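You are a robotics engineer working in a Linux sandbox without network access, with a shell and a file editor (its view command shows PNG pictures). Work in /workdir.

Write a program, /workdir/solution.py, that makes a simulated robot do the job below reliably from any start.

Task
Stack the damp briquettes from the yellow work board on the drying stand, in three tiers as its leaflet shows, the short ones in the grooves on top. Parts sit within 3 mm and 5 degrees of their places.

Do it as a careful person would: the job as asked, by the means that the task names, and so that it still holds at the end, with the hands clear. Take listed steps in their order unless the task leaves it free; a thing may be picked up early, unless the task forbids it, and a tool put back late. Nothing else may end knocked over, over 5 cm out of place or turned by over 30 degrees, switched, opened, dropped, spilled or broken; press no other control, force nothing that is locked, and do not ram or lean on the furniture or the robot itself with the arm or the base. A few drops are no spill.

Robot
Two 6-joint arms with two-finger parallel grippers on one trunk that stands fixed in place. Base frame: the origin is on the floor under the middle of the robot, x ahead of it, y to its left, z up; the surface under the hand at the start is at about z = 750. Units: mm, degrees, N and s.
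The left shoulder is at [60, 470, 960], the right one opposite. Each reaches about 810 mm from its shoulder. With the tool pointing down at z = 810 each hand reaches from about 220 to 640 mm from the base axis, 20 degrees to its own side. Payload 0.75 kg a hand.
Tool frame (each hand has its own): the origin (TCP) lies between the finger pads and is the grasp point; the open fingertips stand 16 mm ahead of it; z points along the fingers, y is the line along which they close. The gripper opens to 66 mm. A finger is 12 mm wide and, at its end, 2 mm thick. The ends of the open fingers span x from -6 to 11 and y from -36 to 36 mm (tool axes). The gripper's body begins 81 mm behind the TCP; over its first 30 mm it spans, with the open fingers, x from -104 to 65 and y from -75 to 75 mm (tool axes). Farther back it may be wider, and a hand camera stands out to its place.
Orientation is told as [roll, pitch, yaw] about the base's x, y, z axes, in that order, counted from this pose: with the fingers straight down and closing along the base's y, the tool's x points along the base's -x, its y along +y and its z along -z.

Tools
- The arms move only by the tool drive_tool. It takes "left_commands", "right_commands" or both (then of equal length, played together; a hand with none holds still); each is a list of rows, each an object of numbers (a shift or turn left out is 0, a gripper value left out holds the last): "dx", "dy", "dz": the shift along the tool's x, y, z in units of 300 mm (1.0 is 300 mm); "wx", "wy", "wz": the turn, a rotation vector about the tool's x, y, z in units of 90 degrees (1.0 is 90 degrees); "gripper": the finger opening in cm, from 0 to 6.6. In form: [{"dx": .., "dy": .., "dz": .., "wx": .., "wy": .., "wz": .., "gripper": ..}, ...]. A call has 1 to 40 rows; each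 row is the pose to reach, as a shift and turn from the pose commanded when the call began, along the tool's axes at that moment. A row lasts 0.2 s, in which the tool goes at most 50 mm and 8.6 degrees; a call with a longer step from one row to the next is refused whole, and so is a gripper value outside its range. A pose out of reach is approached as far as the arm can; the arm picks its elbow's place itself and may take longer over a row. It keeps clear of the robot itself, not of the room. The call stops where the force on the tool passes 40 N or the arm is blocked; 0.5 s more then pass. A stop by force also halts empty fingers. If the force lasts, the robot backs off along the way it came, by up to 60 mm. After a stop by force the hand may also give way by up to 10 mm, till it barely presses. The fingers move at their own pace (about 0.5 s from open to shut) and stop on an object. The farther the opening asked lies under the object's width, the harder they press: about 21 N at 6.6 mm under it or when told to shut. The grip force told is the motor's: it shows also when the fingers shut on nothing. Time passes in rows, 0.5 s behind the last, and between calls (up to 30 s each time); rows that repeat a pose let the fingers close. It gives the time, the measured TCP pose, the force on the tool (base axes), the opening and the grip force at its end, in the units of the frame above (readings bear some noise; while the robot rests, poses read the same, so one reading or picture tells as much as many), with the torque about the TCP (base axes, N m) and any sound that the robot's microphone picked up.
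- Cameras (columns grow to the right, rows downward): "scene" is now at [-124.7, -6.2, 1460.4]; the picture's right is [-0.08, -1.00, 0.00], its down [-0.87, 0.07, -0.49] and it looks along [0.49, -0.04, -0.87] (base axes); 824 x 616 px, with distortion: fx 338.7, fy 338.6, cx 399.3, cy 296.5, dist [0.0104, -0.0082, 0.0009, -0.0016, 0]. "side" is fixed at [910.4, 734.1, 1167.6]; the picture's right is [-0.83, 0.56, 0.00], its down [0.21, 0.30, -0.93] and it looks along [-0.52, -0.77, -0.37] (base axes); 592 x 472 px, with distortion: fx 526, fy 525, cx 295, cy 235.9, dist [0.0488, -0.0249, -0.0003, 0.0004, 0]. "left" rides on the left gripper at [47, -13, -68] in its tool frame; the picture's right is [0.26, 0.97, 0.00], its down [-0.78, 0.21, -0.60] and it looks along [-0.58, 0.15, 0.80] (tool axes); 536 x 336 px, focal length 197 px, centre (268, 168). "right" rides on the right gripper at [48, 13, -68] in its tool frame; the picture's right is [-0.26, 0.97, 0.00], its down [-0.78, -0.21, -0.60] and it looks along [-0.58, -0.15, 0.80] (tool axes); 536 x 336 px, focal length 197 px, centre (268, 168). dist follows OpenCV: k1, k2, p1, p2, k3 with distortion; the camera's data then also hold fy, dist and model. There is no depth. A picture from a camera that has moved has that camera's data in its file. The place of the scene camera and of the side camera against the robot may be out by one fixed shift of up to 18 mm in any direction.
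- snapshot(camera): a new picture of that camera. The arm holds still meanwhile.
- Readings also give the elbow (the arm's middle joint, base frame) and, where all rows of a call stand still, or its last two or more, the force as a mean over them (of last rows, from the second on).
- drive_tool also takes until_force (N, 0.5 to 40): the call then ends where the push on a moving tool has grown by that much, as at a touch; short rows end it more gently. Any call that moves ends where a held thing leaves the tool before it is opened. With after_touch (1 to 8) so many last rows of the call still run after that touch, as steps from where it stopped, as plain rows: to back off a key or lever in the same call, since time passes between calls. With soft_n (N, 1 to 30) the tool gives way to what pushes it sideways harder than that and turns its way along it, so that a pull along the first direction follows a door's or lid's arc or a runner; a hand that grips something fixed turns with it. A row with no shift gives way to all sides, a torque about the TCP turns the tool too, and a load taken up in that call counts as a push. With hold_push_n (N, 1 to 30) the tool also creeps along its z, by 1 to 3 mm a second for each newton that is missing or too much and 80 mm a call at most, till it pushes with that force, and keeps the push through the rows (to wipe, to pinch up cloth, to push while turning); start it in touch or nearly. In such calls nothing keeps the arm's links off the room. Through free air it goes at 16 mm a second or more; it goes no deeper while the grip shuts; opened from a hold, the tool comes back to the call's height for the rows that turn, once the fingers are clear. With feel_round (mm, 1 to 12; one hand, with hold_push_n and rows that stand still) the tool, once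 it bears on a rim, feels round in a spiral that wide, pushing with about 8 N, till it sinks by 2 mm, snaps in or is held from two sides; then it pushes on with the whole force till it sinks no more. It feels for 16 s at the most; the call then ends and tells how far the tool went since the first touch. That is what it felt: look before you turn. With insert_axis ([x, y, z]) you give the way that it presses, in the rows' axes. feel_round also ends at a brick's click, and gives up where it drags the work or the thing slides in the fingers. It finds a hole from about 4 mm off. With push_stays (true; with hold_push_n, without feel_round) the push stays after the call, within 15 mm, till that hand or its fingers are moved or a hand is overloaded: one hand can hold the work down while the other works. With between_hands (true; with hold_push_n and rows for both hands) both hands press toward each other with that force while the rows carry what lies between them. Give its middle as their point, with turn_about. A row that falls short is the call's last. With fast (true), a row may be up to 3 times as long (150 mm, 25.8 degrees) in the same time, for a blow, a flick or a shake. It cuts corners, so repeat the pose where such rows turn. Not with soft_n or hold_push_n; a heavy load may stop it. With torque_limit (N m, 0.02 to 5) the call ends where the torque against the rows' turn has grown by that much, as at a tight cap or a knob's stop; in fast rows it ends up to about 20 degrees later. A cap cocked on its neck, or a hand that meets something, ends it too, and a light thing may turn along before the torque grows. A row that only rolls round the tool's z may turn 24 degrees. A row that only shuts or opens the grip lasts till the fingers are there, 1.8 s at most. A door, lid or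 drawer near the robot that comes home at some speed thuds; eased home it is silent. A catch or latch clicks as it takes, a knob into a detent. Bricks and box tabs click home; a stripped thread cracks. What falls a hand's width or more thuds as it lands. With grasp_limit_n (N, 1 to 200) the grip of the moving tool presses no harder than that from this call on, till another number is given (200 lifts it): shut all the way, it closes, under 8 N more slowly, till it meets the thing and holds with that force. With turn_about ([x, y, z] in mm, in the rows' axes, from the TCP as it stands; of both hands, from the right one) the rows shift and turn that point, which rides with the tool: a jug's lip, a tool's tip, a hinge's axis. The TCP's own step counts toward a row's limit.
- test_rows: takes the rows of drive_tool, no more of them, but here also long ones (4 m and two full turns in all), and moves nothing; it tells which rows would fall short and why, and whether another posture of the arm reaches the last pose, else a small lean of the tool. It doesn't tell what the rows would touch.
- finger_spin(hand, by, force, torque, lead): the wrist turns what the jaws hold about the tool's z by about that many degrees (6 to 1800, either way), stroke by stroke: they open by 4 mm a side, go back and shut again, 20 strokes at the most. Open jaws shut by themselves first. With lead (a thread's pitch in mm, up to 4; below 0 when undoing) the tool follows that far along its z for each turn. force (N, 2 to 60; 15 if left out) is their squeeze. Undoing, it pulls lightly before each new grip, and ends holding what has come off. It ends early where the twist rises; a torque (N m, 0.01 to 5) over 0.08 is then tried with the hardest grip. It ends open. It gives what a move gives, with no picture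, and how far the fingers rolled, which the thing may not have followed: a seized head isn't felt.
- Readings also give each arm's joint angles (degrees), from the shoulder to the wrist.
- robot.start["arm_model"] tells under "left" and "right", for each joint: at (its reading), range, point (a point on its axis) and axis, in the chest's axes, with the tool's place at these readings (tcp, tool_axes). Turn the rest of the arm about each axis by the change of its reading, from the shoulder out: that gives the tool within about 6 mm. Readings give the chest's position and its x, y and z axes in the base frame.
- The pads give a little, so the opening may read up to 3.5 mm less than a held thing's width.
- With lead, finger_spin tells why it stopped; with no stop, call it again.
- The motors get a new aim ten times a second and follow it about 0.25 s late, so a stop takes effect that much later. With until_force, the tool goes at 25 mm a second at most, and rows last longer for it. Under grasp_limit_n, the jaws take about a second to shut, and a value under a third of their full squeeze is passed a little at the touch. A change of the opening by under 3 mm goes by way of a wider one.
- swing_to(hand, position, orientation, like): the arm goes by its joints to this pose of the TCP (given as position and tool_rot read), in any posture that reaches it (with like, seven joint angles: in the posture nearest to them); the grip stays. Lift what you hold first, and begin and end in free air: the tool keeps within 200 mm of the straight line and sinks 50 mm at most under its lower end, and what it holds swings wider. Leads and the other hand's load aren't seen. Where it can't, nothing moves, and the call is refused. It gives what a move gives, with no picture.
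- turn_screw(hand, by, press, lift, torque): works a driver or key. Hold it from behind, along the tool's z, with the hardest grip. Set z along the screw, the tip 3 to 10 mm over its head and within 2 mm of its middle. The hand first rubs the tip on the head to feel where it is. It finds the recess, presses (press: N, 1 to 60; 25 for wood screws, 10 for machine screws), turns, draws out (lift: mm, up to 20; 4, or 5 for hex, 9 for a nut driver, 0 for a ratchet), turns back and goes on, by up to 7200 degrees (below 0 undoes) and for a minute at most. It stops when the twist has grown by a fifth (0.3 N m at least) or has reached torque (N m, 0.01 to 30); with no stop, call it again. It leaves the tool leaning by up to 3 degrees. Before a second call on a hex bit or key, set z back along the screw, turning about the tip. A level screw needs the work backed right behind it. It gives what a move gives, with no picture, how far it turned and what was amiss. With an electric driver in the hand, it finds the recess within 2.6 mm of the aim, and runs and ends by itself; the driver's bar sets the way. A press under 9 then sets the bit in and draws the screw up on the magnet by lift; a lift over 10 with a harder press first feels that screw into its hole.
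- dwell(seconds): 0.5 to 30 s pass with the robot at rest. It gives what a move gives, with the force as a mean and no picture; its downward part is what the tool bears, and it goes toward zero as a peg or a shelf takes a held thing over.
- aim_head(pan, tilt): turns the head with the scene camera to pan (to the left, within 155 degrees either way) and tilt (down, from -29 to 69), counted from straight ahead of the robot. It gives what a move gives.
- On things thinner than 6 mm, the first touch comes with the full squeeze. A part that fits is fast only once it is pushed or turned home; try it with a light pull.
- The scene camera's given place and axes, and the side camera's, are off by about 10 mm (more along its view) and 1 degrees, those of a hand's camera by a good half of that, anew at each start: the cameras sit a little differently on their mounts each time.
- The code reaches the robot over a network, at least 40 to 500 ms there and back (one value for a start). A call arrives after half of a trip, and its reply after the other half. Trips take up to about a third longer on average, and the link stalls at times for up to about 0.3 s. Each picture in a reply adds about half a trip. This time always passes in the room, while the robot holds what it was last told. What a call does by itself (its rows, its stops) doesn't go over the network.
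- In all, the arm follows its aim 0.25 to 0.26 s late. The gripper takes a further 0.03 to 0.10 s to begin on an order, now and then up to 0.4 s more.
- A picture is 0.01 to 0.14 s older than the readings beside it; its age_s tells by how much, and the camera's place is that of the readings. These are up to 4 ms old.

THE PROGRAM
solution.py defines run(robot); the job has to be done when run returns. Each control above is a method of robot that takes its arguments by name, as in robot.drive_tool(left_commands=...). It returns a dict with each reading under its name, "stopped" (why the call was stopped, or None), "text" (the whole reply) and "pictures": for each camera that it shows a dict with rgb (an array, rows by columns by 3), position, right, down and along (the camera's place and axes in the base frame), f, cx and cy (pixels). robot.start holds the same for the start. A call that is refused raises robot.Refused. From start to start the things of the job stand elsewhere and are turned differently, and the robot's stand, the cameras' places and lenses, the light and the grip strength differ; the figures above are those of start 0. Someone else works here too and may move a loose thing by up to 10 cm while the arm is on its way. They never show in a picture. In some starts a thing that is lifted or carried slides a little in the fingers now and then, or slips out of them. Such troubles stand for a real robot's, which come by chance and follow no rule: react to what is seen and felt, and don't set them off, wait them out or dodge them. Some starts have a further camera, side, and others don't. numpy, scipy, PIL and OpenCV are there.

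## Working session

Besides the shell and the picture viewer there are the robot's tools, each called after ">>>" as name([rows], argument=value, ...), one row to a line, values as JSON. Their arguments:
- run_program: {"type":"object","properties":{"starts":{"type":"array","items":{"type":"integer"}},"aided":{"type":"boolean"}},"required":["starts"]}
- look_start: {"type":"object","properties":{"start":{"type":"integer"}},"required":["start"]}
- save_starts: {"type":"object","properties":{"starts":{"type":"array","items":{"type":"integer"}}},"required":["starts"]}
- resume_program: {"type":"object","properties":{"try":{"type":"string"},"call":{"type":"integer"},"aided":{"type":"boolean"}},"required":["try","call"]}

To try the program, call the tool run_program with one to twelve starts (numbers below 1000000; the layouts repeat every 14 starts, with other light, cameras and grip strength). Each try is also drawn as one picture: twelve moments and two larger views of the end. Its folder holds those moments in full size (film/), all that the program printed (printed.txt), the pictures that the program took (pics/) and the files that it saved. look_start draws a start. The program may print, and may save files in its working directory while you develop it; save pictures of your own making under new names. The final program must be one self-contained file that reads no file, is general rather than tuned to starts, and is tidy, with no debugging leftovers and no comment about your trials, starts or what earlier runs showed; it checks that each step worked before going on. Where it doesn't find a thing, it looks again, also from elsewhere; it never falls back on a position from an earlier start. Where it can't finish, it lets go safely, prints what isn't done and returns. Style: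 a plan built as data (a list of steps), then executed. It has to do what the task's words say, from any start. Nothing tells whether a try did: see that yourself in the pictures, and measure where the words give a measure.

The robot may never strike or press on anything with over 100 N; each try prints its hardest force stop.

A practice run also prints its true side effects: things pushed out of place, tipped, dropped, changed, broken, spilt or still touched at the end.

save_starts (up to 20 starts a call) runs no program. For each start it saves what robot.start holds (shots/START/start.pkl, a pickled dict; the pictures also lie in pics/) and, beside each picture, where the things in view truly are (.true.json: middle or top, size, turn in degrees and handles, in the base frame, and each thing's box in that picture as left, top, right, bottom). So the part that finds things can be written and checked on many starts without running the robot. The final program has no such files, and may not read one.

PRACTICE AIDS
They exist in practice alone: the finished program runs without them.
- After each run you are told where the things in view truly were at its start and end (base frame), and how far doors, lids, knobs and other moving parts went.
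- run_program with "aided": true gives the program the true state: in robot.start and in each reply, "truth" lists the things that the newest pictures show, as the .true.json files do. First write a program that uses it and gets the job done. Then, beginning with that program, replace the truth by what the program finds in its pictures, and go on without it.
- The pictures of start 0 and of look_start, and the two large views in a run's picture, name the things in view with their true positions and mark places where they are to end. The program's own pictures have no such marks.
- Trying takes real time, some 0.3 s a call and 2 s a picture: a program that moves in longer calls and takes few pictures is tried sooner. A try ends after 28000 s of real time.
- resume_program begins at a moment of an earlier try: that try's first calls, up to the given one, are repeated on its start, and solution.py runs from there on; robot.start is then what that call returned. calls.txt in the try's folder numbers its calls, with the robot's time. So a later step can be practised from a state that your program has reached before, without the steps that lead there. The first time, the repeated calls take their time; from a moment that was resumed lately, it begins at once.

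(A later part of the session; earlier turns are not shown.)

>>> run_program(starts=[0,4,8,13])

```text
start 0: the program ran to its end; ended at 353 s after 175 calls; force stops 0; side effects: none; picture: runs/008_start0/film.png
truly, at the start (base frame, mm): long damp briquette middle [274.0, 329.0, 776.0], turned -92.0 degrees; long damp briquette middle [330.0, 329.0, 776.0], turned 90.0 degrees; long damp briquette middle [386.0, 329.0, 776.0], turned -88.0 degrees; long damp briquette middle [442.0, 329.0, 776.0], turned -91.0 degrees; notched rail middle [423.0, 109.0, 794.0], turned -90.0 degrees; notched rail middle [470.0, 109.0, 794.0], turned -90.0 degrees; long damp briquette middle [498.0, 329.0, 776.0], turned 91.0 degrees; long damp briquette middle [554.0, 329.0, 776.0], turned -92.0 degrees; long damp briquette middle [274.0, -111.0, 776.0], turned -90.0 degrees; long damp briquette middle [330.0, -111.0, 776.0], turned 92.0 degrees; notched rail middle [557.0, 113.0, 794.0], turned -88.0 degrees; notched rail middle [641.0, -24.0, 785.0], turned -91.0 degrees; long damp briquette middle [386.0, -111.0, 776.0], turned -91.0 degrees; long damp briquette middle [305.0, -321.0, 767.0], turned -68.0 degrees; long damp briquette middle [498.0, -111.0, 776.0], turned 88.0 degrees; long damp briquette middle [554.0, -111.0, 776.0], turned -90.0 degrees
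truly, at the end (base frame, mm): long damp briquette middle [274.0, 329.0, 776.0], turned -92.0 degrees; long damp briquette middle [330.0, 329.0, 776.0], turned 90.0 degrees; long damp briquette middle [386.0, 329.0, 776.0], turned -88.0 degrees; long damp briquette middle [442.0, 329.0, 776.0], turned -91.0 degrees; notched rail middle [291.0, 109.0, 822.0], turned -90.0 degrees; notched rail middle [347.0, 108.0, 822.0], turned -90.0 degrees; long damp briquette middle [498.0, 329.0, 776.0], turned 91.0 degrees; long damp briquette middle [554.0, 329.0, 776.0], turned -92.0 degrees; long damp briquette middle [274.0, -111.0, 776.0], turned -90.0 degrees; long damp briquette middle [330.0, -111.0, 776.0], turned 92.0 degrees; notched rail middle [290.0, 109.0, 878.0], turned 90.0 degrees; notched rail middle [348.0, 108.0, 878.0], turned -90.0 degrees; long damp briquette middle [386.0, -111.0, 776.0], turned -91.0 degrees; long damp briquette middle [305.0, -321.0, 767.0], turned -68.0 degrees; long damp briquette middle [498.0, -111.0, 776.0], turned 88.0 degrees; long damp briquette middle [554.0, -111.0, 776.0], turned -90.0 degrees
91 second pair of rails: the rail does not sit in its place
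157 second pair of rails: the rail could not be brought home

start 4: the program ran to its end; ended at 321 s after 149 calls; force stops 0; side effects: none; picture: runs/008_start4/film.png
truly, at the start (base frame, mm): long damp briquette middle [346.0, 293.0, 776.0], turned 79.0 degrees; long damp briquette middle [430.0, 279.0, 776.0], turned 90.0 degrees; long damp briquette middle [486.0, 279.0, 776.0], turned -88.0 degrees; long damp briquette middle [542.0, 279.0, 776.0], turned -91.0 degrees; notched rail middle [523.0, 59.0, 794.0], turned -90.0 degrees; notched rail middle [570.0, 59.0, 794.0], turned -90.0 degrees; long damp briquette middle [598.0, 279.0, 776.0], turned 91.0 degrees; long damp briquette middle [654.0, 279.0, 776.0], turned -92.0 degrees; long damp briquette middle [374.0, -161.0, 776.0], turned -90.0 degrees; long damp briquette middle [430.0, -161.0, 776.0], turned 92.0 degrees; notched rail middle [617.0, 59.0, 794.0], turned -90.0 degrees; notched rail middle [664.0, 59.0, 794.0], turned -90.0 degrees; long damp briquette middle [486.0, -161.0, 776.0], turned -91.0 degrees; long damp briquette middle [558.0, -148.0, 776.0], turned -152.0 degrees; long damp briquette middle [739.0, -181.0, 767.0], turned -60.0 degrees; long damp briquette middle [654.0, -161.0, 776.0], turned -90.0 degrees
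truly, at the end (base frame, mm): long damp briquette middle [346.0, 293.0, 776.0], turned 80.0 degrees; long damp briquette middle [430.0, 279.0, 776.0], turned 90.0 degrees; long damp briquette middle [486.0, 279.0, 776.0], turned -88.0 degrees; long damp briquette middle [542.0, 279.0, 776.0], turned -91.0 degrees; notched rail middle [447.0, 59.0, 822.0], turned -90.0 degrees; notched rail middle [391.0, 58.0, 822.0], turned -90.0 degrees; long damp briquette middle [598.0, 279.0, 776.0], turned 91.0 degrees; long damp briquette middle [654.0, 279.0, 776.0], turned -92.0 degrees; long damp briquette middle [374.0, -161.0, 776.0], turned -90.0 degrees; long damp briquette middle [430.0, -161.0, 776.0], turned 92.0 degrees; notched rail middle [447.0, 59.0, 878.0], turned -90.0 degrees; notched rail middle [392.0, 59.0, 878.0], turned -90.0 degrees; long damp briquette middle [486.0, -161.0, 776.0], turned -91.0 degrees; long damp briquette middle [558.0, -148.0, 776.0], turned -152.0 degrees; long damp briquette middle [739.0, -181.0, 767.0], turned -60.0 degrees; long damp briquette middle [654.0, -161.0, 776.0], turned -90.0 degrees
110 second pair of rails: the left hand's picture does not show what was expected

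start 8: the program ran to its end; ended at 269 s after 136 calls; force stops 0; side effects: none; picture: runs/008_start8/film.png
truly, at the start (base frame, mm): long damp briquette middle [274.0, 279.0, 776.0], turned -92.0 degrees; long damp briquette middle [330.0, 279.0, 776.0], turned 90.0 degrees; long damp briquette middle [386.0, 279.0, 776.0], turned -88.0 degrees; long damp briquette middle [428.0, 335.0, 776.0], turned -100.0 degrees; notched rail middle [423.0, 59.0, 794.0], turned -90.0 degrees; notched rail middle [470.0, 59.0, 794.0], turned -90.0 degrees; long damp briquette middle [579.0, 191.0, 776.0], turned 165.0 degrees; long damp briquette middle [511.0, 276.0, 776.0], turned 136.0 degrees; long damp briquette middle [274.0, -161.0, 776.0], turned -90.0 degrees; long damp briquette middle [265.0, -359.0, 767.0], turned 75.0 degrees; notched rail middle [517.0, 59.0, 794.0], turned -90.0 degrees; notched rail middle [611.0, 0.0, 785.0], turned -88.0 degrees; long damp briquette middle [310.0, -126.0, 776.0], turned -92.0 degrees; long damp briquette middle [407.0, -147.0, 776.0], turned 59.0 degrees; long damp briquette middle [498.0, -161.0, 776.0], turned 88.0 degrees; long damp briquette middle [554.0, -161.0, 776.0], turned -90.0 degrees
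truly, at the end (base frame, mm): long damp briquette middle [274.0, 279.0, 776.0], turned -92.0 degrees; long damp briquette middle [330.0, 279.0, 776.0], turned 90.0 degrees; long damp briquette middle [386.0, 279.0, 776.0], turned -88.0 degrees; long damp briquette middle [428.0, 335.0, 776.0], turned -100.0 degrees; notched rail middle [291.0, 59.0, 822.0], turned -90.0 degrees; notched rail middle [347.0, 58.0, 822.0], turned -90.0 degrees; long damp briquette middle [579.0, 191.0, 776.0], turned 165.0 degrees; long damp briquette middle [511.0, 276.0, 776.0], turned 136.0 degrees; long damp briquette middle [274.0, -161.0, 776.0], turned -90.0 degrees; long damp briquette middle [265.0, -359.0, 767.0], turned 75.0 degrees; notched rail middle [292.0, 59.0, 878.0], turned -90.0 degrees; notched rail middle [347.0, 58.0, 878.0], turned -90.0 degrees; long damp briquette middle [310.0, -126.0, 776.0], turned -92.0 degrees; long damp briquette middle [407.0, -147.0, 776.0], turned 59.0 degrees; long damp briquette middle [498.0, -161.0, 776.0], turned 88.0 degrees; long damp briquette middle [554.0, -161.0, 776.0], turned -90.0 degrees

start 13: the program ran to its end; ended at 436 s after 248 calls; force stops 0; side effects: none; picture: runs/008_start13/film.png
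truly, at the start (base frame, mm): long damp briquette middle [274.0, 279.0, 776.0], turned -92.0 degrees; long damp briquette middle [330.0, 279.0, 776.0], turned 90.0 degrees; long damp briquette middle [386.0, 279.0, 776.0], turned -88.0 degrees; long damp briquette middle [442.0, 279.0, 776.0], turned -91.0 degrees; notched rail middle [423.0, 59.0, 794.0], turned -90.0 degrees; notched rail middle [470.0, 59.0, 794.0], turned -90.0 degrees; long damp briquette middle [498.0, 279.0, 776.0], turned 91.0 degrees; long damp briquette middle [554.0, 279.0, 776.0], turned -92.0 degrees; long damp briquette middle [274.0, -161.0, 776.0], turned -90.0 degrees; long damp briquette middle [330.0, -161.0, 776.0], turned 92.0 degrees; notched rail middle [517.0, 59.0, 794.0], turned -90.0 degrees; notched rail middle [637.0, 77.0, 763.0], turned -95.0 degrees; long damp briquette middle [386.0, -161.0, 776.0], turned -91.0 degrees; long damp briquette middle [442.0, -161.0, 776.0], turned -89.0 degrees; long damp briquette middle [498.0, -161.0, 776.0], turned 88.0 degrees; long damp briquette middle [621.0, -174.0, 772.0], turned -151.0 degrees
truly, at the end (base frame, mm): long damp briquette middle [274.0, 279.0, 776.0], turned -92.0 degrees; long damp briquette middle [330.0, 279.0, 776.0], turned 90.0 degrees; long damp briquette middle [386.0, 279.0, 776.0], turned -88.0 degrees; long damp briquette middle [442.0, 279.0, 776.0], turned -91.0 degrees; notched rail middle [291.0, 58.0, 822.0], turned -90.0 degrees; notched rail middle [347.0, 59.0, 822.0], turned -90.0 degrees; long damp briquette middle [517.0, 319.0, 776.0], turned 60.0 degrees; long damp briquette middle [308.0, -239.0, 776.0], turned -179.0 degrees; long damp briquette middle [274.0, -161.0, 776.0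], turned -90.0 degrees; long damp briquette middle [330.0, -161.0, 776.0], turned 92.0 degrees; notched rail middle [291.0, 59.0, 878.0], turned -90.0 degrees; notched rail middle [637.0, 77.0, 763.0], turned -95.0 degrees; long damp briquette middle [386.0, -161.0, 776.0], turned -91.0 degrees; long damp briquette middle [442.0, -161.0, 776.0], turned -89.0 degrees; long damp briquette middle [498.0, -161.0, 776.0], turned 88.0 degrees; long damp briquette middle [621.0, -174.0, 772.0], turned -151.0 degrees
246 Stopped: the second pair of rails makes no headway. Not done: second pair of rails.
```

```bash
cd /workdir; ls runs/008_start0; grep -v "drive\|fit#" runs/008_start0/log.txt | cut -c1-190
```

```text
calls.txt
dev.pkl
film
film.png
log.txt
pics
printed.txt
solution.py
22 63 SCENE
23 63 SURVEY [12, 3, 4] cpu 10
23 63 TAKE left rail 423 85 759 hd -91  z 0.00 -0.00 -1.00 grip 3.8 0.0 55.0 q -45 54 61 -1 65 45
31 80    grip (0, 200) 13.3 20.8
32 82 PUT left rail 290 87 787 hd -91 place z 0.00 0.00 -1.00 grip 3.8 0.0 55.0 q -58 36 87 -1 57 33
34 85    inhand 3.5 0.1 54.9 axis -1.000 -0.001 -0.012 up 0.01 -0.00 -1.00 w 13.3
37 89    inhand 3.6 0.1 54.8 axis -1.000 -0.000 -0.012 up 0.01 0.00 -1.00 w 13.3
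39 92    inhand 3.4 0.1 54.8 axis -1.000 0.001 -0.016 up 0.02 0.00 -1.00 w 13.3
40 94    grip (21.3,) 21.2 0.1
42 97 PLACED RA -0.0 1.3 -1.0 1.3d lags -0.09 0.39 0.04 -0.08 0.17 -0.18 0.15 1.97 0.34 -0.01 0.17 -0.01
44 104 SCENE
45 104 SURVEY [12, 3, 3] cpu 12
45 104 TAKE left rail 470 84 759 hd -91  z 0.00 -0.00 -1.00 grip 3.8 0.0 55.0 q -42 60 48 -1 71 49
53 122    grip (0, 200) 13.3 20.5
54 123 PUT left rail 346 86 787 hd -91 place z 0.00 0.00 -1.00 grip 3.8 0.0 55.0 q -52 42 78 -1 61 39
56 126    inhand 2.3 0.0 55.2 axis -1.000 0.001 -0.010 up 0.01 0.00 -1.00 w 13.3
61 133    inhand 2.0 0.0 55.3 axis -1.000 0.002 -0.012 up 0.01 0.00 -1.00 w 13.3
63 136    inhand 1.6 0.0 55.4 axis -1.000 0.001 -0.018 up 0.02 0.00 -1.00 w 13.3
64 138    grip (21.3,) 21.2 0.1
66 140 PLACED RA 0.8 1.3 -1.0 1.0d lags -0.01 0.31 0.19 -0.24 -0.35 -0.05 0.14 1.86 0.84 0.15 0.23 0.02
68 148 SCENE
69 148 SURVEY [12, 3, 2] cpu 15
69 148 TAKE left rail 558 86 759 hd -89  z 0.01 -0.50 -0.87 grip 4.8 0.0 52.7 q -27 64 47 -32 57 -104
77 165    grip (0, 200) 13.3 20.5
78 167 PUT left rail 290 87 843 hd -91 place z 0.01 0.50 -0.87 grip 4.8 0.0 52.7 q -63 50 58 12 100 26
81 177    inhand -23.1 0.2 48.2 axis -0.866 -0.002 -0.500 up 0.50 -0.01 -0.87 w 13.3
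86 183    inhand -23.2 0.4 48.0 axis -0.865 -0.003 -0.501 up 0.50 -0.01 -0.87 w 13.3
88 186    inhand -22.9 0.6 48.2 axis -0.868 -0.002 -0.497 up 0.50 -0.01 -0.87 w 13.3
89 189    grip (21.3,) 21.2 0.1
91 191 PRINT second pair of rails: the rail does not sit in its place
93 199 SCENE
94 199 SURVEY [12, 3, 2] cpu 19
94 199 TAKE left rail 292 86 842 hd -91  z 0.02 -0.01 -1.00 grip 3.8 0.0 55.0 q -58 31 84 0 65 32
103 217    grip (0, 200) 13.3 20.3
104 219 PUT left rail 290 87 843 hd -91 place z 0.00 0.00 -1.00 grip 3.8 0.0 55.0 q -57 31 83 -1 66 33
106 221    inhand 5.0 -0.0 55.4 axis -1.000 -0.002 0.002 up -0.00 0.00 -1.00 w 13.3
110 226    inhand 4.8 -0.2 55.6 axis -1.000 -0.002 -0.000 up 0.00 0.01 -1.00 w 13.3
112 229    inhand 4.5 -0.2 55.8 axis -1.000 -0.002 -0.004 up 0.00 0.01 -1.00 w 13.3
113 232    grip (21.3,) 21.2 0.1
115 234 PLACED RA 0.8 0.9 -1.4 1.2d lags -0.19 0.19 0.17 -0.25 0.03 -0.17 0.29 1.67 0.76 0.20 0.35 0.16
117 241 SCENE
118 241 SURVEY [12, 3, 1] cpu 21
118 241 TAKE right rail 641 -54 750 hd -92  z 0.52 0.49 -0.70 grip 31.3 0.1 50.9 q 34 72 40 16 24 103
128 263    grip (0, 200) 12.6 21.1
130 265    inhand 1.9 1.4 60.3 axis -0.850 -0.047 -0.525 up 0.53 0.00 -0.85 w 12.4
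130 265 PUT right rail 346 86 843 hd -91 place z -0.02 0.53 -0.85 grip 33.4 0.1 50.3 q 57 53 53 22 51 135
132 270    inhand 4.5 20.7 55.8 axis -0.851 -0.023 -0.524 up 0.49 -0.41 -0.77 w 12.4
137 280    inhand -15.8 21.7 55.4 axis -0.617 -0.065 -0.784 up 0.74 -0.38 -0.55 w 12.4
141 286    inhand -3.3 20.0 67.6 axis -0.611 -0.021 -0.791 up 0.73 -0.39 -0.56 w 12.4
145 292    inhand 10.3 20.6 67.1 axis -0.749 -0.025 -0.662 up 0.61 -0.40 -0.68 w 12.4
149 298    inhand 12.1 -5.7 70.2 axis -0.773 -0.075 -0.629 up 0.61 0.21 -0.77 w 12.4
153 304    inhand 3.0 -6.1 57.0 axis -0.825 -0.028 -0.564 up 0.56 0.14 -0.82 w 12.4
157 310    inhand 3.5 -5.7 55.9 axis -0.836 -0.032 -0.547 up 0.54 0.14 -0.83 w 12.4
157 310 PRINT second pair of rails: the rail could not be brought home
159 320 SCENE
160 320 SURVEY [12, 3, 1] cpu 35
160 320 PUT right rail 346 86 843 hd -91 place z 0.11 0.55 -0.83 grip 33.4 0.5 45.4 q 59 50 60 17 40 136
163 330    inhand 3.3 -5.8 55.6 axis -0.836 -0.030 -0.549 up 0.54 0.14 -0.83 w 12.4
168 336    inhand 3.1 -5.8 55.6 axis -0.834 -0.030 -0.552 up 0.54 0.14 -0.83 w 12.4
170 339    inhand 2.8 -5.8 55.5 axis -0.831 -0.029 -0.556 up 0.55 0.14 -0.83 w 12.4
171 342    grip (20.4,) 20.3 0.0
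173 344 PLACED RA 1.3 1.0 -0.1 1.3d lags -0.11 0.49 0.03 -0.17 -0.25 0.10 0.12 2.10 0.48 -0.06 0.15 0.11
```

```bash
cd /workdir && grep -E "TAKE|PUT|PLACED|PRINT|STOP|SURVEY" runs/008_start13/log.txt | cut -c1-170; echo; grep -E "TAKE|PUT|PLACED|PRINT|STOP|SURVEY" runs/008_start4/log.txt | cut -c1-170
```

```text
24 60 SURVEY [12, 3, 4] cpu 14
24 60 TAKE left rail 419 61 759 hd -90  z 0.00 -0.26 -0.97 grip 2.9 0.0 55.9 q -45 53 63 -16 52 55
33 76 PUT left rail 286 62 787 hd -90 place z 0.00 -0.26 -0.97 grip 2.9 0.0 55.9 q -57 36 89 -14 42 43
44 88 PLACED RA -0.1 -0.4 -0.4 0.2d lags -0.22 0.28 0.22 0.09 0.07 -0.17 0.26 1.94 0.53 0.20 0.14 0.02
47 94 SURVEY [12, 3, 3] cpu 17
47 94 TAKE left rail 467 62 759 hd -90  z 0.00 -0.26 -0.97 grip 2.9 0.0 55.9 q -41 60 51 -16 58 58
56 110 PUT left rail 342 62 787 hd -90 place z 0.00 -0.26 -0.97 grip 2.9 0.0 55.9 q -51 41 80 -15 46 49
67 122 PLACED RA 0.7 0.2 -0.3 0.2d lags -0.17 0.52 -0.13 0.03 -0.32 -0.03 0.19 1.88 0.91 0.11 0.59 0.33
70 129 SURVEY [12, 3, 2] cpu 19
70 129 TAKE left rail 514 62 759 hd -90  z 0.00 -0.50 -0.87 grip 1.8 0.0 56.5 q -34 63 49 -33 53 74
80 145 PUT left rail 286 62 843 hd -90 place z 0.00 -0.50 -0.87 grip 1.8 0.0 56.5 q -53 26 97 -33 35 61
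92 159 PLACED RA 0.8 0.8 -0.6 0.3d lags -0.26 0.23 -0.03 0.26 -0.22 -0.30 0.25 1.69 0.49 0.41 0.40 -0.15
95 165 SURVEY [12, 3, 1] cpu 21
95 165 TAKE left long  551 283 776 hd -91  z 0.01 0.50 -0.87 grip -16.2 0.0 9.7 q -31 73 35 23 88 -122
106 185 PUT left long  409 -40 777 hd 90  z -0.18 -0.50 -0.85 grip -16.2 0.0 9.7 q -45 67 48 -38 54 63
117 202 PLACED  lags -0.24 0.28 0.06 -0.06 -0.29 -0.26 0.16 2.33 0.52 0.05 0.38 0.47
120 209 SURVEY [12, 3, 1] cpu 27
120 209 TAKE left long  494 282 777 hd -88  z -0.01 0.26 -0.97 grip 5.0 0.0 3.8 q -29 55 68 12 64 56
129 226 PUT left long  552 321 776 hd 90  z -0.00 0.26 -0.97 grip 5.0 0.0 3.8 q -22 61 56 12 68 64
137 234 PLACED  lags -0.16 0.65 -0.23 -0.34 -0.46 -0.10 0.20 2.07 0.85 0.03 0.31 0.25
140 240 SURVEY [12, 3, 1] cpu 31
140 240 TAKE right long  406 -43 778 hd -89  z -0.20 0.25 -0.95 grip 21.0 0.0 7.7 q 41 60 58 21 64 123
149 260 PUT right long  302 -240 777 hd 0  z -0.26 -0.00 -0.97 grip 21.0 0.0 7.7 q 35 39 99 10 56 29
157 271 PLACED  lags -0.07 0.13 0.14 -0.31 -0.05 0.06 0.23 1.80 0.61 0.01 0.13 0.26
160 277 SURVEY [12, 3, 1] cpu 37
160 277 TAKE left long  552 320 778 hd -89  z -0.00 0.50 -0.86 grip 0.8 0.0 6.2 q -26 67 48 24 81 -122
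168 295 PUT left long  481 -39 776 hd 120  z 0.25 -0.43 -0.87 grip 0.8 0.0 6.2 q -48 70 42 -11 38 20
176 309 PLACED  lags -0.12 0.75 -0.13 -0.23 0.05 -0.18 0.11 2.30 0.65 0.20 0.66 0.33
179 316 SURVEY [12, 3, 1] cpu 45
179 316 TAKE left long  480 -39 778 hd -61  z 0.24 -0.43 -0.87 grip 0.8 0.0 6.2 q -48 69 42 -12 38 21
190 336 PUT left long  516 321 776 hd 60  z 0.25 0.43 -0.87 grip 0.8 0.0 6.2 q -29 52 77 34 56 -110
199 349 PLACED  lags -0.18 0.41 -0.03 -0.44 0.08 -0.05 0.18 2.36 0.20 -0.03 0.27 0.46
202 354 SURVEY [12, 3, 1] cpu 49
202 354 TAKE left long  515 321 778 hd 60  z 0.25 0.43 -0.87 grip -16.2 0.0 9.7 q -32 52 78 34 57 -111
211 372 PUT left long  410 -39 777 hd 90  z -0.18 -0.50 -0.85 grip -16.2 0.0 9.7 q -45 67 48 -38 54 63
222 388 PLACED  lags -0.14 0.38 -0.29 0.06 0.11 -0.05 0.16 2.37 0.65 0.40 0.86 0.03
225 395 SURVEY [12, 3, 1] cpu 55
225 395 TAKE left long  415 -40 778 hd -89  z -0.17 -0.49 -0.86 grip -16.2 0.0 9.7 q -45 67 46 -36 55 60
236 417 PUT left long  517 321 776 hd 60  z 0.25 0.43 -0.87 grip -16.2 0.0 9.7 q -31 52 77 34 57 -111
246 431 PLACED  lags -0.38 0.40 0.10 -0.26 -0.25 -0.09 0.20 1.99 0.63 0.13 0.53 0.52
246 431 PRINT Stopped: the second pair of rails makes no headway. Not done: second pair of rails.

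22 64 SURVEY [12, 3, 4] cpu 14
22 64 TAKE left rail 552 51 759 hd -89  z 0.01 -0.50 -0.87 grip 1.8 0.0 56.5 q -34 64 47 -30 53 74
33 88 PUT left rail 475 50 787 hd -89 place z 0.00 -0.50 -0.87 grip 1.8 0.0 56.5 q -40 49 70 -32 43 74
45 105 PLACED RA -0.2 0.7 0.1 0.5d lags -0.19 0.49 0.07 0.15 -0.10 -0.00 0.01 2.13 0.64 0.25 -0.04 0.13
48 112 SURVEY [12, 3, 3] cpu 18
48 112 TAKE left rail 599 51 759 hd -90  z 0.01 -0.50 -0.87 grip -52.2 0.0 56.5 q -27 67 42 -30 58 79
57 134 PUT left rail 419 49 787 hd -89 place z 0.00 -0.50 -0.87 grip -52.2 0.0 56.5 q -39 37 93 -39 35 84
73 157 PLACED RA 1.0 1.2 -0.1 0.7d lags -0.15 0.20 0.29 -0.21 -0.30 -0.34 0.06 1.82 0.92 0.45 -0.15 0.52
76 164 SURVEY [12, 3, 2] cpu 23
76 164 TAKE left rail 647 51 759 hd -89  z 0.01 -0.71 -0.71 grip -53.4 0.0 56.8 q -22 79 24 -45 64 87
85 186 PUT left rail 475 50 843 hd -89 place z 0.01 -0.71 -0.71 grip -53.4 0.0 56.8 q -30 37 86 -56 45 101
95 200 PLACED RA -0.0 1.0 0.5 0.3d lags -0.13 0.32 0.37 -0.20 -0.40 -0.17 0.00 1.86 0.57 0.32 0.08 0.73
98 208 SURVEY [12, 3, 1] cpu 27
98 208 TAKE left rail 695 51 759 hd -89  z 0.57 -0.25 -0.78 grip -23.8 -1.7 53.4 q -35 76 26 11 37 58
108 230 PUT left rail 650 71 759 hd 91  z 0.55 -0.26 -0.79 grip -24.5 -0.9 51.6 q -36 63 52 14 25 54
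110 234 PRINT second pair of rails: the left hand's picture does not show what was expected
113 242 SURVEY [12, 3, 1] cpu 32
113 242 PUT left rail 650 71 759 hd 91  z 0.55 -0.26 -0.79 grip -24.5 -0.9 51.6 q -36 63 52 14 25 54
121 261 PLACED  lags -0.00 0.43 0.26 -0.37 -0.26 0.52 0.00 2.24 1.25 0.01 -0.15 0.82
124 270 SURVEY [12, 3, 1] cpu 37
124 270 TAKE left rail 640 71 761 hd -90  z -0.04 -0.71 -0.71 grip 58.8 0.0 51.4 q -19 78 25 -47 68 -91
135 293 PUT left rail 419 49 843 hd -89 place z 0.01 -0.71 -0.71 grip 58.8 0.0 51.4 q -33 30 99 -63 39 -73
147 313 PLACED RA 0.2 -0.1 0.4 0.9d lags -0.21 0.37 0.17 0.04 -0.44 -0.01 0.09 1.67 0.76 0.20 -0.03 0.08
```

View /workdir/runs/008_start13/film.png

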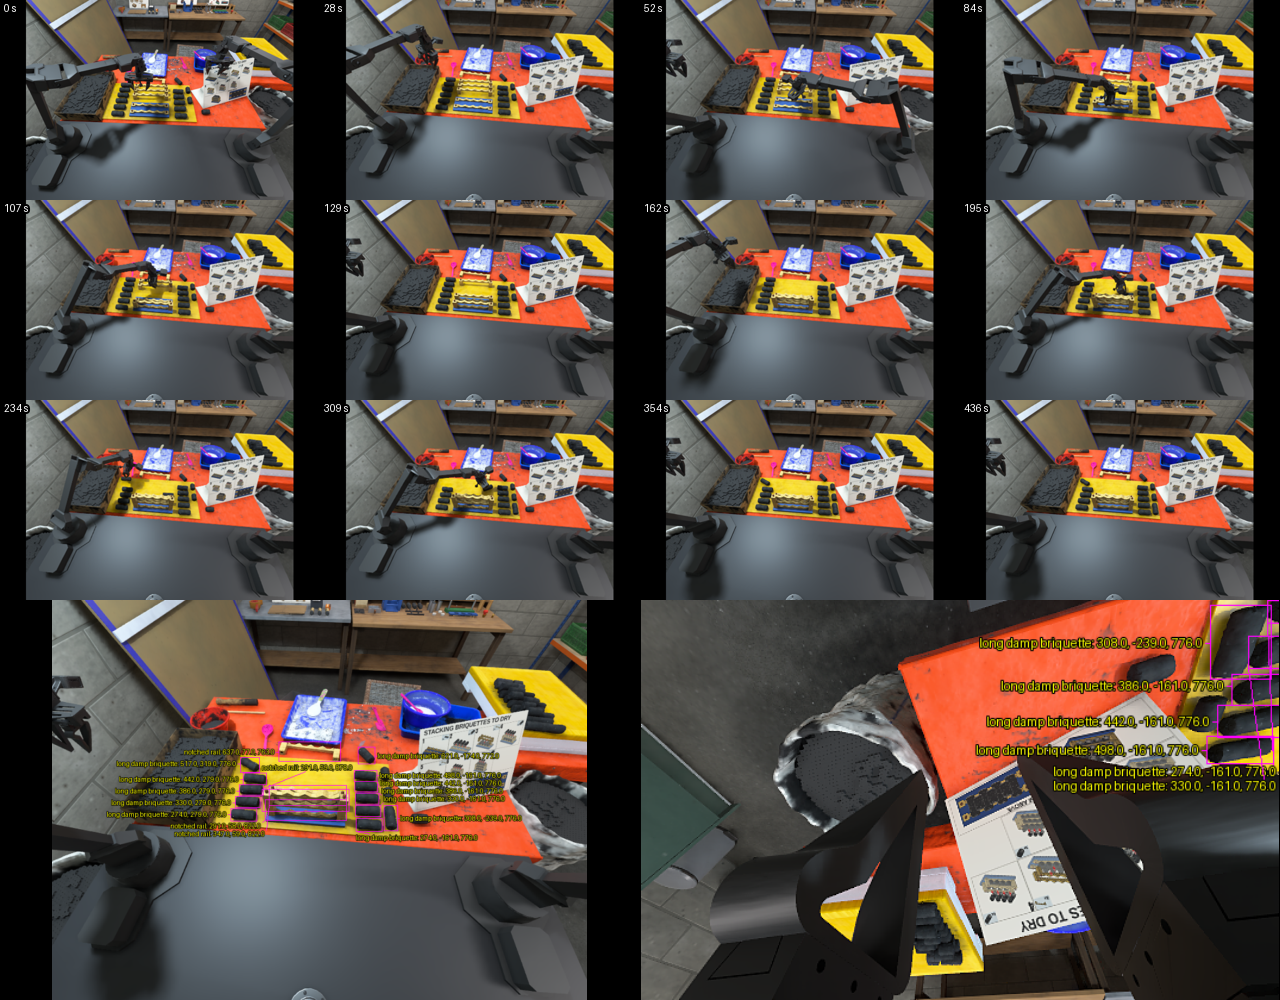

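```bash
cd /workdir && cat tmp/sv.py tmp/ed.py tmp/p1.py; ls tmp; sed -n '/^118 /,/^145 /p' runs/008_start0/log.txt | cut -c1-200
```

```text
import pickle, time, json
from PIL import Image
for m in ('a_geom','b_shapes','c_view','c2_search','d_arm','e_world','f_plan'): exec(open(f'/workdir/src/{m}.py').read())
np.set_printoptions(linewidth=200,suppress=True,precision=2)
def survey_pic(st):
    if st in (2,4,7,8,13):
        return [r for t,r,c in pickle.load(open(f'/workdir/runs/005_start{st}/log.pkl','rb')) if t.startswith('snap scene')][0]['pictures']['scene']
    return [r for t,h,c,r in pickle.load(open(f'/workdir/runs/006_start{st}/log.pkl','rb'))[1] if t=='survey'][0]['pictures']['scene']
def tile(ims,cols,out):
    h=max(i.shape[0] for i in ims);w=max(i.shape[1] for i in ims)
    M=np.zeros((h*((len(ims)+cols-1)//cols),w*cols,3),np.uint8)
    for k,i in enumerate(ims): M[k//cols*h:k//cols*h+i.shape[0],k%cols*w:k%cols*w+i.shape[1]]=i
    Image.fromarray(M).save('/workdir/tmp/'+out)
def truth(st):
    T={}
    for c in ['scene','left','right','side']:
        for t in json.load(open(f'/workdir/shots/{st}/pics/000_{c}.true.json'))['things']: T[(t['name'],tuple(t['centre']))]=t
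    r0=min(k[1] for k in T if 'rail' in k[0])
    return (r0[0]-104,r0[1]),[(n,np.array(c),t['yaw']) for (n,c),t in sorted(T.items())]
def draw(view,bodies,wanted,k=2,crop=None):
    im=cv2.resize(np.clip(view.rgb,0,255).astype(np.uint8),None,fx=k,fy=k,interpolation=cv2.INTER_CUBIC)
    e=visible_edges(view,bodies,wanted,pitch=3)
    for p,s,b in zip(e.pixel,e.sides,e.body):
        q=(p+.5)*k-.5
        cv2.circle(im,(int(q[0]*8),int(q[1]*8)),7,((0,255,255) if bodies[b].shape is SHORT else (0,255,0)) if s[0]!=s[1] else (255,0,255),-1,cv2.LINE_AA,3)
    if crop: im=im[int(crop[1]*k):int(crop[3]*k),int(crop[0]*k):int(crop[2]*k)]
    return im
def true_bodies(st):
    (sx,sy),T=truth(st)
    B=[Body(STAND,pose((sx,sy,759),turn(Z,-90))),Body(BOARD,pose((sx+95,sy,759))),Body(TABLE,pose((sx+95,sy,750)))]
    for n,c,yaw in T:
        if 'rail' in n:
            if c[2]>770: B.append(Body(RAIL,pose(c-(0,0,35),turn(Z,yaw))))
            else: B.append(Body(RAIL,pose(c,turn(Z,yaw))@pose(axes=turn(X,-90))@pose((0,0,-35))))
        else: B.append(Body(LONG,pose(c+(0,0,.5),turn(Z,yaw))))
    return B
def sub(path,*pairs):
    path='/workdir/'+path; s=open(path).read()
    for a,b in zip(pairs[::2],pairs[1::2]):
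        assert a in s,(path,a)
        s=s.replace(a,b)
    open(path,'w').write(s)
def between(path,a,b,new):
    path='/workdir/'+path; s=open(path).read(); i=s.index(a); j=s.index(b,i) if b else len(s)
    open(path,'w').write(s[:i]+new+s[j:])
import sys
from sv import *
P=pickle.load(open('surveys.pkl','rb'))
import os
if not os.path.exists('worlds.pkl'):
    W={}
    for st in range(14):
        w=World(View(P[st])); TB=true_bodies(st); to_true=TB[0].pose@inverse(w.stand.pose)
        W[st]=[(b.shape.name,to_true@b.pose) for b in w.clutter+[p for p in w.parts if p.shape is SHORT]]
    pickle.dump(W,open('worlds.pkl','wb'))
W=pickle.load(open('worlds.pkl','rb')); SH={s.name:s for s in (SHORT,LEAFLET,BIN)}
class R: pass
def places(shape,T,xs,ys,z,a):
    return [Body(shape,T@pose((x,y,z),turn(Z,a)),1) for x in xs for y in ys]
for st in map(int,sys.argv[1:]):
    r=R(); r.start=pickle.load(open(f'../shots/{st}/start.pkl','rb')); arms=[Arm(r,h) for h in('left','right')]
    TB=true_bodies(st); w=World.__new__(World); w.stand,w.board,w.table=TB[:3]; w.platform=Body(PLATFORM,pose())
    w.parts=TB[3:]+[Body(SHORT,T) for n,T in W[st] if 'short' in n]; w.clutter=[Body(SH[n],T) for n,T in W[st] if 'short' not in n]
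    S=w.stand.pose; plan=[]
    for k in range(3):
        plan.append(places(LONG,S,(-81,-27,27,81),(0,),45.5+56*k,90))
        if k<2: plan.append(places(RAIL,S,(0,),(-28,28),28+56*k,0))
    plan.append(places(SHORT,S,(-54,0,54),(0,),45.5+112+22.3,90))
    out='%d:'%st; t0=time.time(); tm=0
    for pl in plan:
        while pl:
            parts=w.loose(pl[0].shape)
            if not parts: out+=' none'; break
            t=time.time()
            ch=plan_transfer(w,arms,parts,pl,w.bodies)
            if ch is None: ch=plan_transfer(w,arms,parts,pl,[b for b in w.bodies if b not in w.loose()]); out+=' BLOCKED'
            if ch is None: out+=' FAIL(%s %s)'%(pl[0].shape.name[:4],[p.at[:2].round().tolist() for p in parts]); parts[0].pose=pl[0].pose; parts[0].place=1; pl.pop(0); continue
            tm=max(tm,time.time()-t)
            def d(h):
                T=h.target.pose@h.turn@h.grip.pose; q=h.arm.calibration.solve(T)
                return '%s%s%.0f/e%.0f'%(h.arm.name[0],{26:'LEG',17.5:'PIN'}.get(h.grip.width,''),np.degrees(np.arccos(min(1,-T[2,2]))),q[2])
            if len(ch)>2: out+=' [%s %s]'%(ch[0].target.at[:2].round().astype(int),'>'.join(d(h) for h in ch))
            else: out+=' '+d(ch[0])[0]
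            p=ch[0].target; p.pose=ch[-1].target.pose; p.place=1; pl.remove(ch[-1].target)
        out+=' |'
    print(out,'%.0fs max %.1f'%(time.time()-t0,tm),flush=True)
D.pkl
base.py
cald.py
calf.py
devtail.py
dims.py
ed.py
exp1.py
fr.py
fr2.py
fr3.py
g1.py
h1.py
h2.py
kin.pkl
kin.py
kin2.py
kin3.py
m1.png
m2.png
m3.png
mont.py
mounts.pkl
o1.txt
o2.txt
obs.py
obs2.py
p1.py
p2.py
p3.py
poses.pkl
scene_poses.pkl
surveys.pkl
sv.py
t1.py
t2.py
t3.py
t4.py
t5.py
t6.py
two.pkl
worlds.pkl
118 241   fit#44 step 0.0 0.0 0.0 0.0 0.0 0.0 | ra69/86 lo100/34 lo100/29 lo96/24 lo100/31 lo100/34 lo100/33 lo100/31 lo100/34 lo100/23 lo100/21 lo100/23 lo100/22 sh100/18 sh100/24 sh100/24 0.1s
118 241   fit#45 step 0.0 0.0 0.0 0.0 0.0 0.0 | lo78/18 0.0s
118 241 SURVEY [12, 3, 1] cpu 21
118 241 TAKE right rail 641 -54 750 hd -92  z 0.52 0.49 -0.70 grip 31.3 0.1 50.9 q 34 72 40 16 24 103
120 251     drive r 30 miss -2.7 -0.3 -4.2 -0.2 0.1 0.2 dq 72.64 68.10 -31.58 22.80 -78.82 134.55 err 0.11 0.03 0.75 0.63 -0.51 -0.78 F -0 -0 2
121 251   fit#46 step -6.3 -1.0 -4.2 -0.7 -0.5 -0.2 | bo100/38 ra89/151 lo87/23 lo97/35 0.1s
122 254     drive r 6 miss -0.8 -2.4 -3.5 -0.4 0.2 -0.1 dq 1.01 9.75 -14.28 -4.44 4.38 5.61 err -0.07 0.01 0.48 -0.40 -0.14 0.22 F -9 -5 1
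123 254   fit#47 step -0.1 0.2 -0.2 -0.1 0.1 -0.0 | bo100/23 ra91/172 lo89/18 0.1s
124 257     drive r 5 miss 0.6 -1.6 -0.7 -0.4 0.4 -0.1 dq 0.54 7.83 -11.93 -3.20 3.51 3.91 err -0.12 0.21 -0.57 -0.73 0.89 0.65 F -9 -7 1
125 258     drive r 1 miss 0.4 0.7 1.8 0.3 -0.1 -0.2 dq 0.23 0.33 -0.12 0.07 -0.98 0.00 err 0.05 -0.11 0.01 -0.01 -0.19 0.23 F -2 -1 2
126 260     drive r 1 miss 0.5 0.7 1.4 0.2 -0.4 0.2 dq 0.00 0.17 0.00 -0.04 -0.07 -0.09 err -0.01 -0.09 0.12 0.55 -0.40 -0.67 F -0 1 2
127 261     drive r 1 miss 0.7 -1.6 -1.0 0.0 0.2 -0.3 dq -0.05 0.08 0.03 0.00 0.17 0.00 err -0.13 0.06 0.00 -0.10 0.07 0.29 F -1 -0 1
128 263    grip (0, 200) 12.6 21.1
129 265     drive r 4 miss -4.0 -2.2 -21.5 -1.2 1.4 0.2 dq -0.01 -3.10 0.23 -1.60 2.76 1.80 err 0.04 1.74 -0.08 -0.14 0.17 -0.15 F 6 4 -4
130 265   fit#48 step -0.0 0.0 0.0 -0.0 -0.0 -0.0 | bo100/20 *ra48/77 lo82/11 0.1s
130 265   fit#49 step 0.0 0.0 0.0 0.0 0.0 0.0 | ra49/76 0.1s
130 265   fit#50 step 0.0 0.0 0.0 0.0 0.0 0.0 | ra48/77 0.1s
130 265   fit#51 step 0.0 0.0 0.0 0.0 0.0 0.0 | ra40/93 0.1s
130 265   fit#52 step 0.0 0.0 0.0 0.0 0.0 0.0 | ra45/84 0.1s
130 265   fit#53 step 0.0 0.0 0.0 0.0 0.0 0.0 | ra40/80 0.1s
130 265   fit#54 step 0.0 0.0 0.0 0.0 0.0 0.0 | ra41/83 0.1s
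130 265   fit#55 step 0.0 0.0 0.0 0.0 0.0 0.0 | ra34/87 0.1s
130 265   fit#56 step 0.0 0.0 0.0 0.0 0.0 0.0 | ra45/77 0.1s
130 265   fit#57 step 0.0 0.0 0.0 0.0 0.0 0.0 | ra29/77 0.1s
130 265   fit#58 step 0.0 0.0 0.0 0.0 0.0 0.0 | ra18/83 0.1s
130 265   fit#59 step 0.0 0.0 0.0 0.0 0.0 0.0 | ra46/83 0.1s
130 265   fit#60 step 0.0 0.0 0.0 0.0 0.0 0.0 | ra31/88 0.1s
130 265   fit#61 step 0.0 0.0 0.0 0.0 0.0 0.0 | ra38/81 0.1s
130 265   fit#62 step 0.0 0.0 0.0 0.0 0.0 0.0 | ra47/88 0.1s
130 265   fit#63 step 0.0 0.0 0.0 0.0 0.0 0.0 | ra63/100 0.1s
130 265   fit#64 step 0.0 0.0 0.0 0.0 0.0 0.0 | ra68/105 0.1s
130 265    inhand 1.9 1.4 60.3 axis -0.850 -0.047 -0.525 up 0.53 0.00 -0.85 w 12.4
130 265 PUT right rail 346 86 843 hd -91 place z -0.02 0.53 -0.85 grip 33.4 0.1 50.3 q 57 53 53 22 51 135
131 270     drive r 13 miss -0.8 0.9 3.7 0.5 0.0 -0.2 dq 23.18 -22.34 11.81 6.23 27.83 32.61 err 0.07 -0.38 0.15 0.23 -0.24 0.23 F 6 10 -3
132 270   fit#65 step 0.1 -0.5 -0.1 -0.2 -0.0 -0.0 | st100/37 bo100/33 *ra41/34 RA100/26 RA38/74 RA100/19 0.5s
132 270   fit#66 step 0.0 0.0 0.0 0.0 0.0 0.0 | ra50/38 0.1s
132 270   fit#67 step 0.0 0.0 0.0 0.0 0.0 0.0 | ra43/35 0.1s
132 270   fit#68 step 0.0 0.0 0.0 0.0 0.0 0.0 | ra13/45 0.1s
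132 270   fit#69 step 0.0 0.0 0.0 0.0 0.0 0.0 | ra41/39 0.1s
132 270   fit#70 step 0.0 0.0 0.0 0.0 0.0 0.0 | ra28/36 0.1s
132 270   fit#71 step 0.0 0.0 0.0 0.0 0.0 0.0 | ra35/40 0.1s
132 270   fit#72 step 0.0 0.0 0.0 0.0 0.0 0.0 | ra33/27 0.1s
132 270   fit#73 step 0.0 0.0 0.0 0.0 0.0 0.0 | ra25/36 0.1s
132 270   fit#74 step 0.0 0.0 0.0 0.0 0.0 0.0 | ra33/43 0.1s
132 270   fit#75 step 0.0 0.0 0.0 0.0 0.0 0.0 | ra16/44 0.1s
132 270   fit#76 step 0.0 0.0 0.0 0.0 0.0 0.0 | ra15/27 0.1s
132 270   fit#77 step 0.0 0.0 0.0 0.0 0.0 0.0 | ra31/36 0.1s
132 270   fit#78 step 0.0 0.0 0.0 0.0 0.0 0.0 | ra47/38 0.1s
132 270   fit#79 step 0.0 0.0 0.0 0.0 0.0 0.0 | ra61/18 0.1s
132 270   fit#80 step 0.0 0.0 0.0 0.0 0.0 0.0 | ra77/13 0.1s
132 270   fit#81 step 0.0 0.0 0.0 0.0 0.0 0.0 | ra24/17 0.1s
132 270    inhand 4.5 20.7 55.8 axis -0.851 -0.023 -0.524 up 0.49 -0.41 -0.77 w 12.4
133 276     drive r 9 miss -0.3 -2.3 -4.4 -0.6 0.0 -0.0 dq -5.74 13.40 -16.44 17.12 18.98 3.19 err -0.02 -0.14 0.91 -0.33 -0.25 -0.15 F -8 -9 -1
134 277     drive r 1 miss 0.8 1.0 2.4 0.3 0.0 -0.1 dq 0.05 -0.05 -0.17 0.36 -0.40 -0.24 err -0.05 0.13 -0.60 0.16 0.19 0.22 F 3 6 -2
135 278     drive r 1 miss -0.1 -0.7 0.7 -0.1 -0.4 0.3 dq 0.03 0.13 0.10 -0.17 0.21 0.00 err 0.03 -0.18 0.09 -0.30 0.09 -0.29 F 1 1 3
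136 280     drive r 1 miss -0.1 -0.5 -1.2 -0.2 0.0 0.2 dq 0.00 0.11 0.03 0.24 -0.19 0.23 err -0.01 0.15 -0.11 -0.11 0.20 -0.04 F -2 -2 1
137 280   fit#82 step 0.1 0.1 0.1 0.1 0.0 0.1 | st100/102 *ra4/24 RA100/32 0.3s
137 280   fit#83 step 0.0 0.0 0.0 0.0 0.0 0.0 | ra4/24 0.1s
137 280   fit#84 step 0.0 0.0 0.0 0.0 0.0 0.0 | ra0/25 0.1s
137 280   fit#85 step 0.0 0.0 0.0 0.0 0.0 0.0 | ra3/36 0.1s
137 280   fit#86 step 0.0 0.0 0.0 0.0 0.0 0.0 | ra0/28 0.1s
137 280   fit#87 step 0.0 0.0 0.0 0.0 0.0 0.0 | ra4/25 0.1s
137 280   fit#88 step 0.0 0.0 0.0 0.0 0.0 0.0 | ra3/30 0.1s
137 280   fit#89 step 0.0 0.0 0.0 0.0 0.0 0.0 | ra37/27 0.1s
137 280   fit#90 step 0.0 0.0 0.0 0.0 0.0 0.0 | ra18/17 0.1s
137 280   fit#91 step 0.0 0.0 0.0 0.0 0.0 0.0 | ra0/33 0.1s
137 280   fit#92 step 0.0 0.0 0.0 0.0 0.0 0.0 | ra2/43 0.1s
137 280   fit#93 step 0.0 0.0 0.0 0.0 0.0 0.0 | ra24/29 0.1s
137 280   fit#94 step 0.0 0.0 0.0 0.0 0.0 0.0 | ra36/28 0.1s
137 280   fit#95 step 0.0 0.0 0.0 0.0 0.0 0.0 | ra10/21 0.1s
137 280   fit#96 step 0.0 0.0 0.0 0.0 0.0 0.0 | ra5/20 0.1s
137 280   fit#97 step 0.0 0.0 0.0 0.0 0.0 0.0 | ra5/20 0.1s
137 280   fit#98 step 0.0 0.0 0.0 0.0 0.0 0.0 | ra5/19 0.1s
137 280    inhand -15.8 21.7 55.4 axis -0.617 -0.065 -0.784 up 0.74 -0.38 -0.55 w 12.4
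138 283     drive r 1 miss 3.6 -0.6 1.5 0.3 -0.5 -0.2 dq -1.85 -0.71 3.51 7.59 -1.84 -0.95 err -0.25 -0.06 -0.20 -0.14 -0.22 -0.24 F 8 10 -3
139 284     drive r 1 miss -0.9 -0.0 0.6 -0.0 0.1 -0.1 dq -0.07 -1.07 3.62 2.84 -1.98 -2.57 err 0.07 -0.25 0.36 0.04 -0.17 0.10 F 9 11 -2
140 286     drive r 1 miss -0.2 1.1 -0.1 -0.2 -0.1 0.2 dq -0.19 -1.27 3.24 1.84 -2.63 -3.26 err 0.13 0.29 -0.65 -0.33 0.23 0.33 F 9 11 -2
141 286   fit#99 step 0.3 -0.2 0.1 0.1 0.1 -0.0 | st98/105 *ra27/33 RA56/9 RA97/33 0.3s
141 286   fit#100 step 0.0 0.0 0.0 0.0 0.0 0.0 | ra27/30 0.1s
141 286   fit#101 step 0.0 0.0 0.0 0.0 0.0 0.0 | ra30/30 0.1s
141 286   fit#102 step 0.0 0.0 0.0 0.0 0.0 0.0 | ra83/24 0.1s
141 286   fit#103 step 0.0 0.0 0.0 0.0 0.0 0.0 | ra35/26 0.1s
141 286   fit#104 step 0.0 0.0 0.0 0.0 0.0 0.0 | ra40/25 0.1s
141 286   fit#105 step 0.0 0.0 0.0 0.0 0.0 0.0 | ra28/32 0.1s
141 286   fit#106 step 0.0 0.0 0.0 0.0 0.0 0.0 | ra28/40 0.1s
141 286   fit#107 step 0.0 0.0 0.0 0.0 0.0 0.0 | ra29/28 0.1s
141 286   fit#108 step 0.0 0.0 0.0 0.0 0.0 0.0 | ra32/22 0.1s
141 286   fit#109 step 0.0 0.0 0.0 0.0 0.0 0.0 | ra78/23 0.1s
141 286   fit#110 step 0.0 0.0 0.0 0.0 0.0 0.0 | ra38/40 0.1s
141 286   fit#111 step 0.0 0.0 0.0 0.0 0.0 0.0 | ra56/55 0.1s
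141 286   fit#112 step 0.0 0.0 0.0 0.0 0.0 0.0 | ra59/41 0.1s
141 286   fit#113 step 0.0 0.0 0.0 0.0 0.0 0.0 | ra39/31 0.1s
141 286   fit#114 step 0.0 0.0 0.0 0.0 0.0 0.0 | ra53/38 0.1s
141 286   fit#115 step 0.0 0.0 0.0 0.0 0.0 0.0 | ra58/38 0.1s
141 286    inhand -3.3 20.0 67.6 axis -0.611 -0.021 -0.791 up 0.73 -0.39 -0.56 w 12.4
142 289     drive r 1 miss 1.0 0.7 -0.5 0.1 0.3 0.0 dq -1.24 -2.44 5.09 0.56 0.19 0.39 err -0.09 0.46 -0.64 0.22 0.33 0.10 F 8 9 -3
143 290     drive r 1 miss -0.1 -1.0 1.1 0.2 -0.2 0.3 dq 0.10 -2.03 3.96 1.03 -3.32 -2.56 err -0.08 -0.20 0.18 0.01 0.15 -0.47 F 9 9 -2
144 292     drive r 1 miss -0.1 -0.7 1.2 -0.2 0.1 -0.1 dq 0.18 -1.45 3.29 1.56 -3.42 -2.87 err -0.01 -0.19 0.04 -0.25 0.14 0.36 F 8 9 -3
145 292   fit#116 step 0.1 -0.2 -0.1 0.0 0.1 0.0 | st98/103 *ra41/27 RA89/9 RA100/27 0.3s
```

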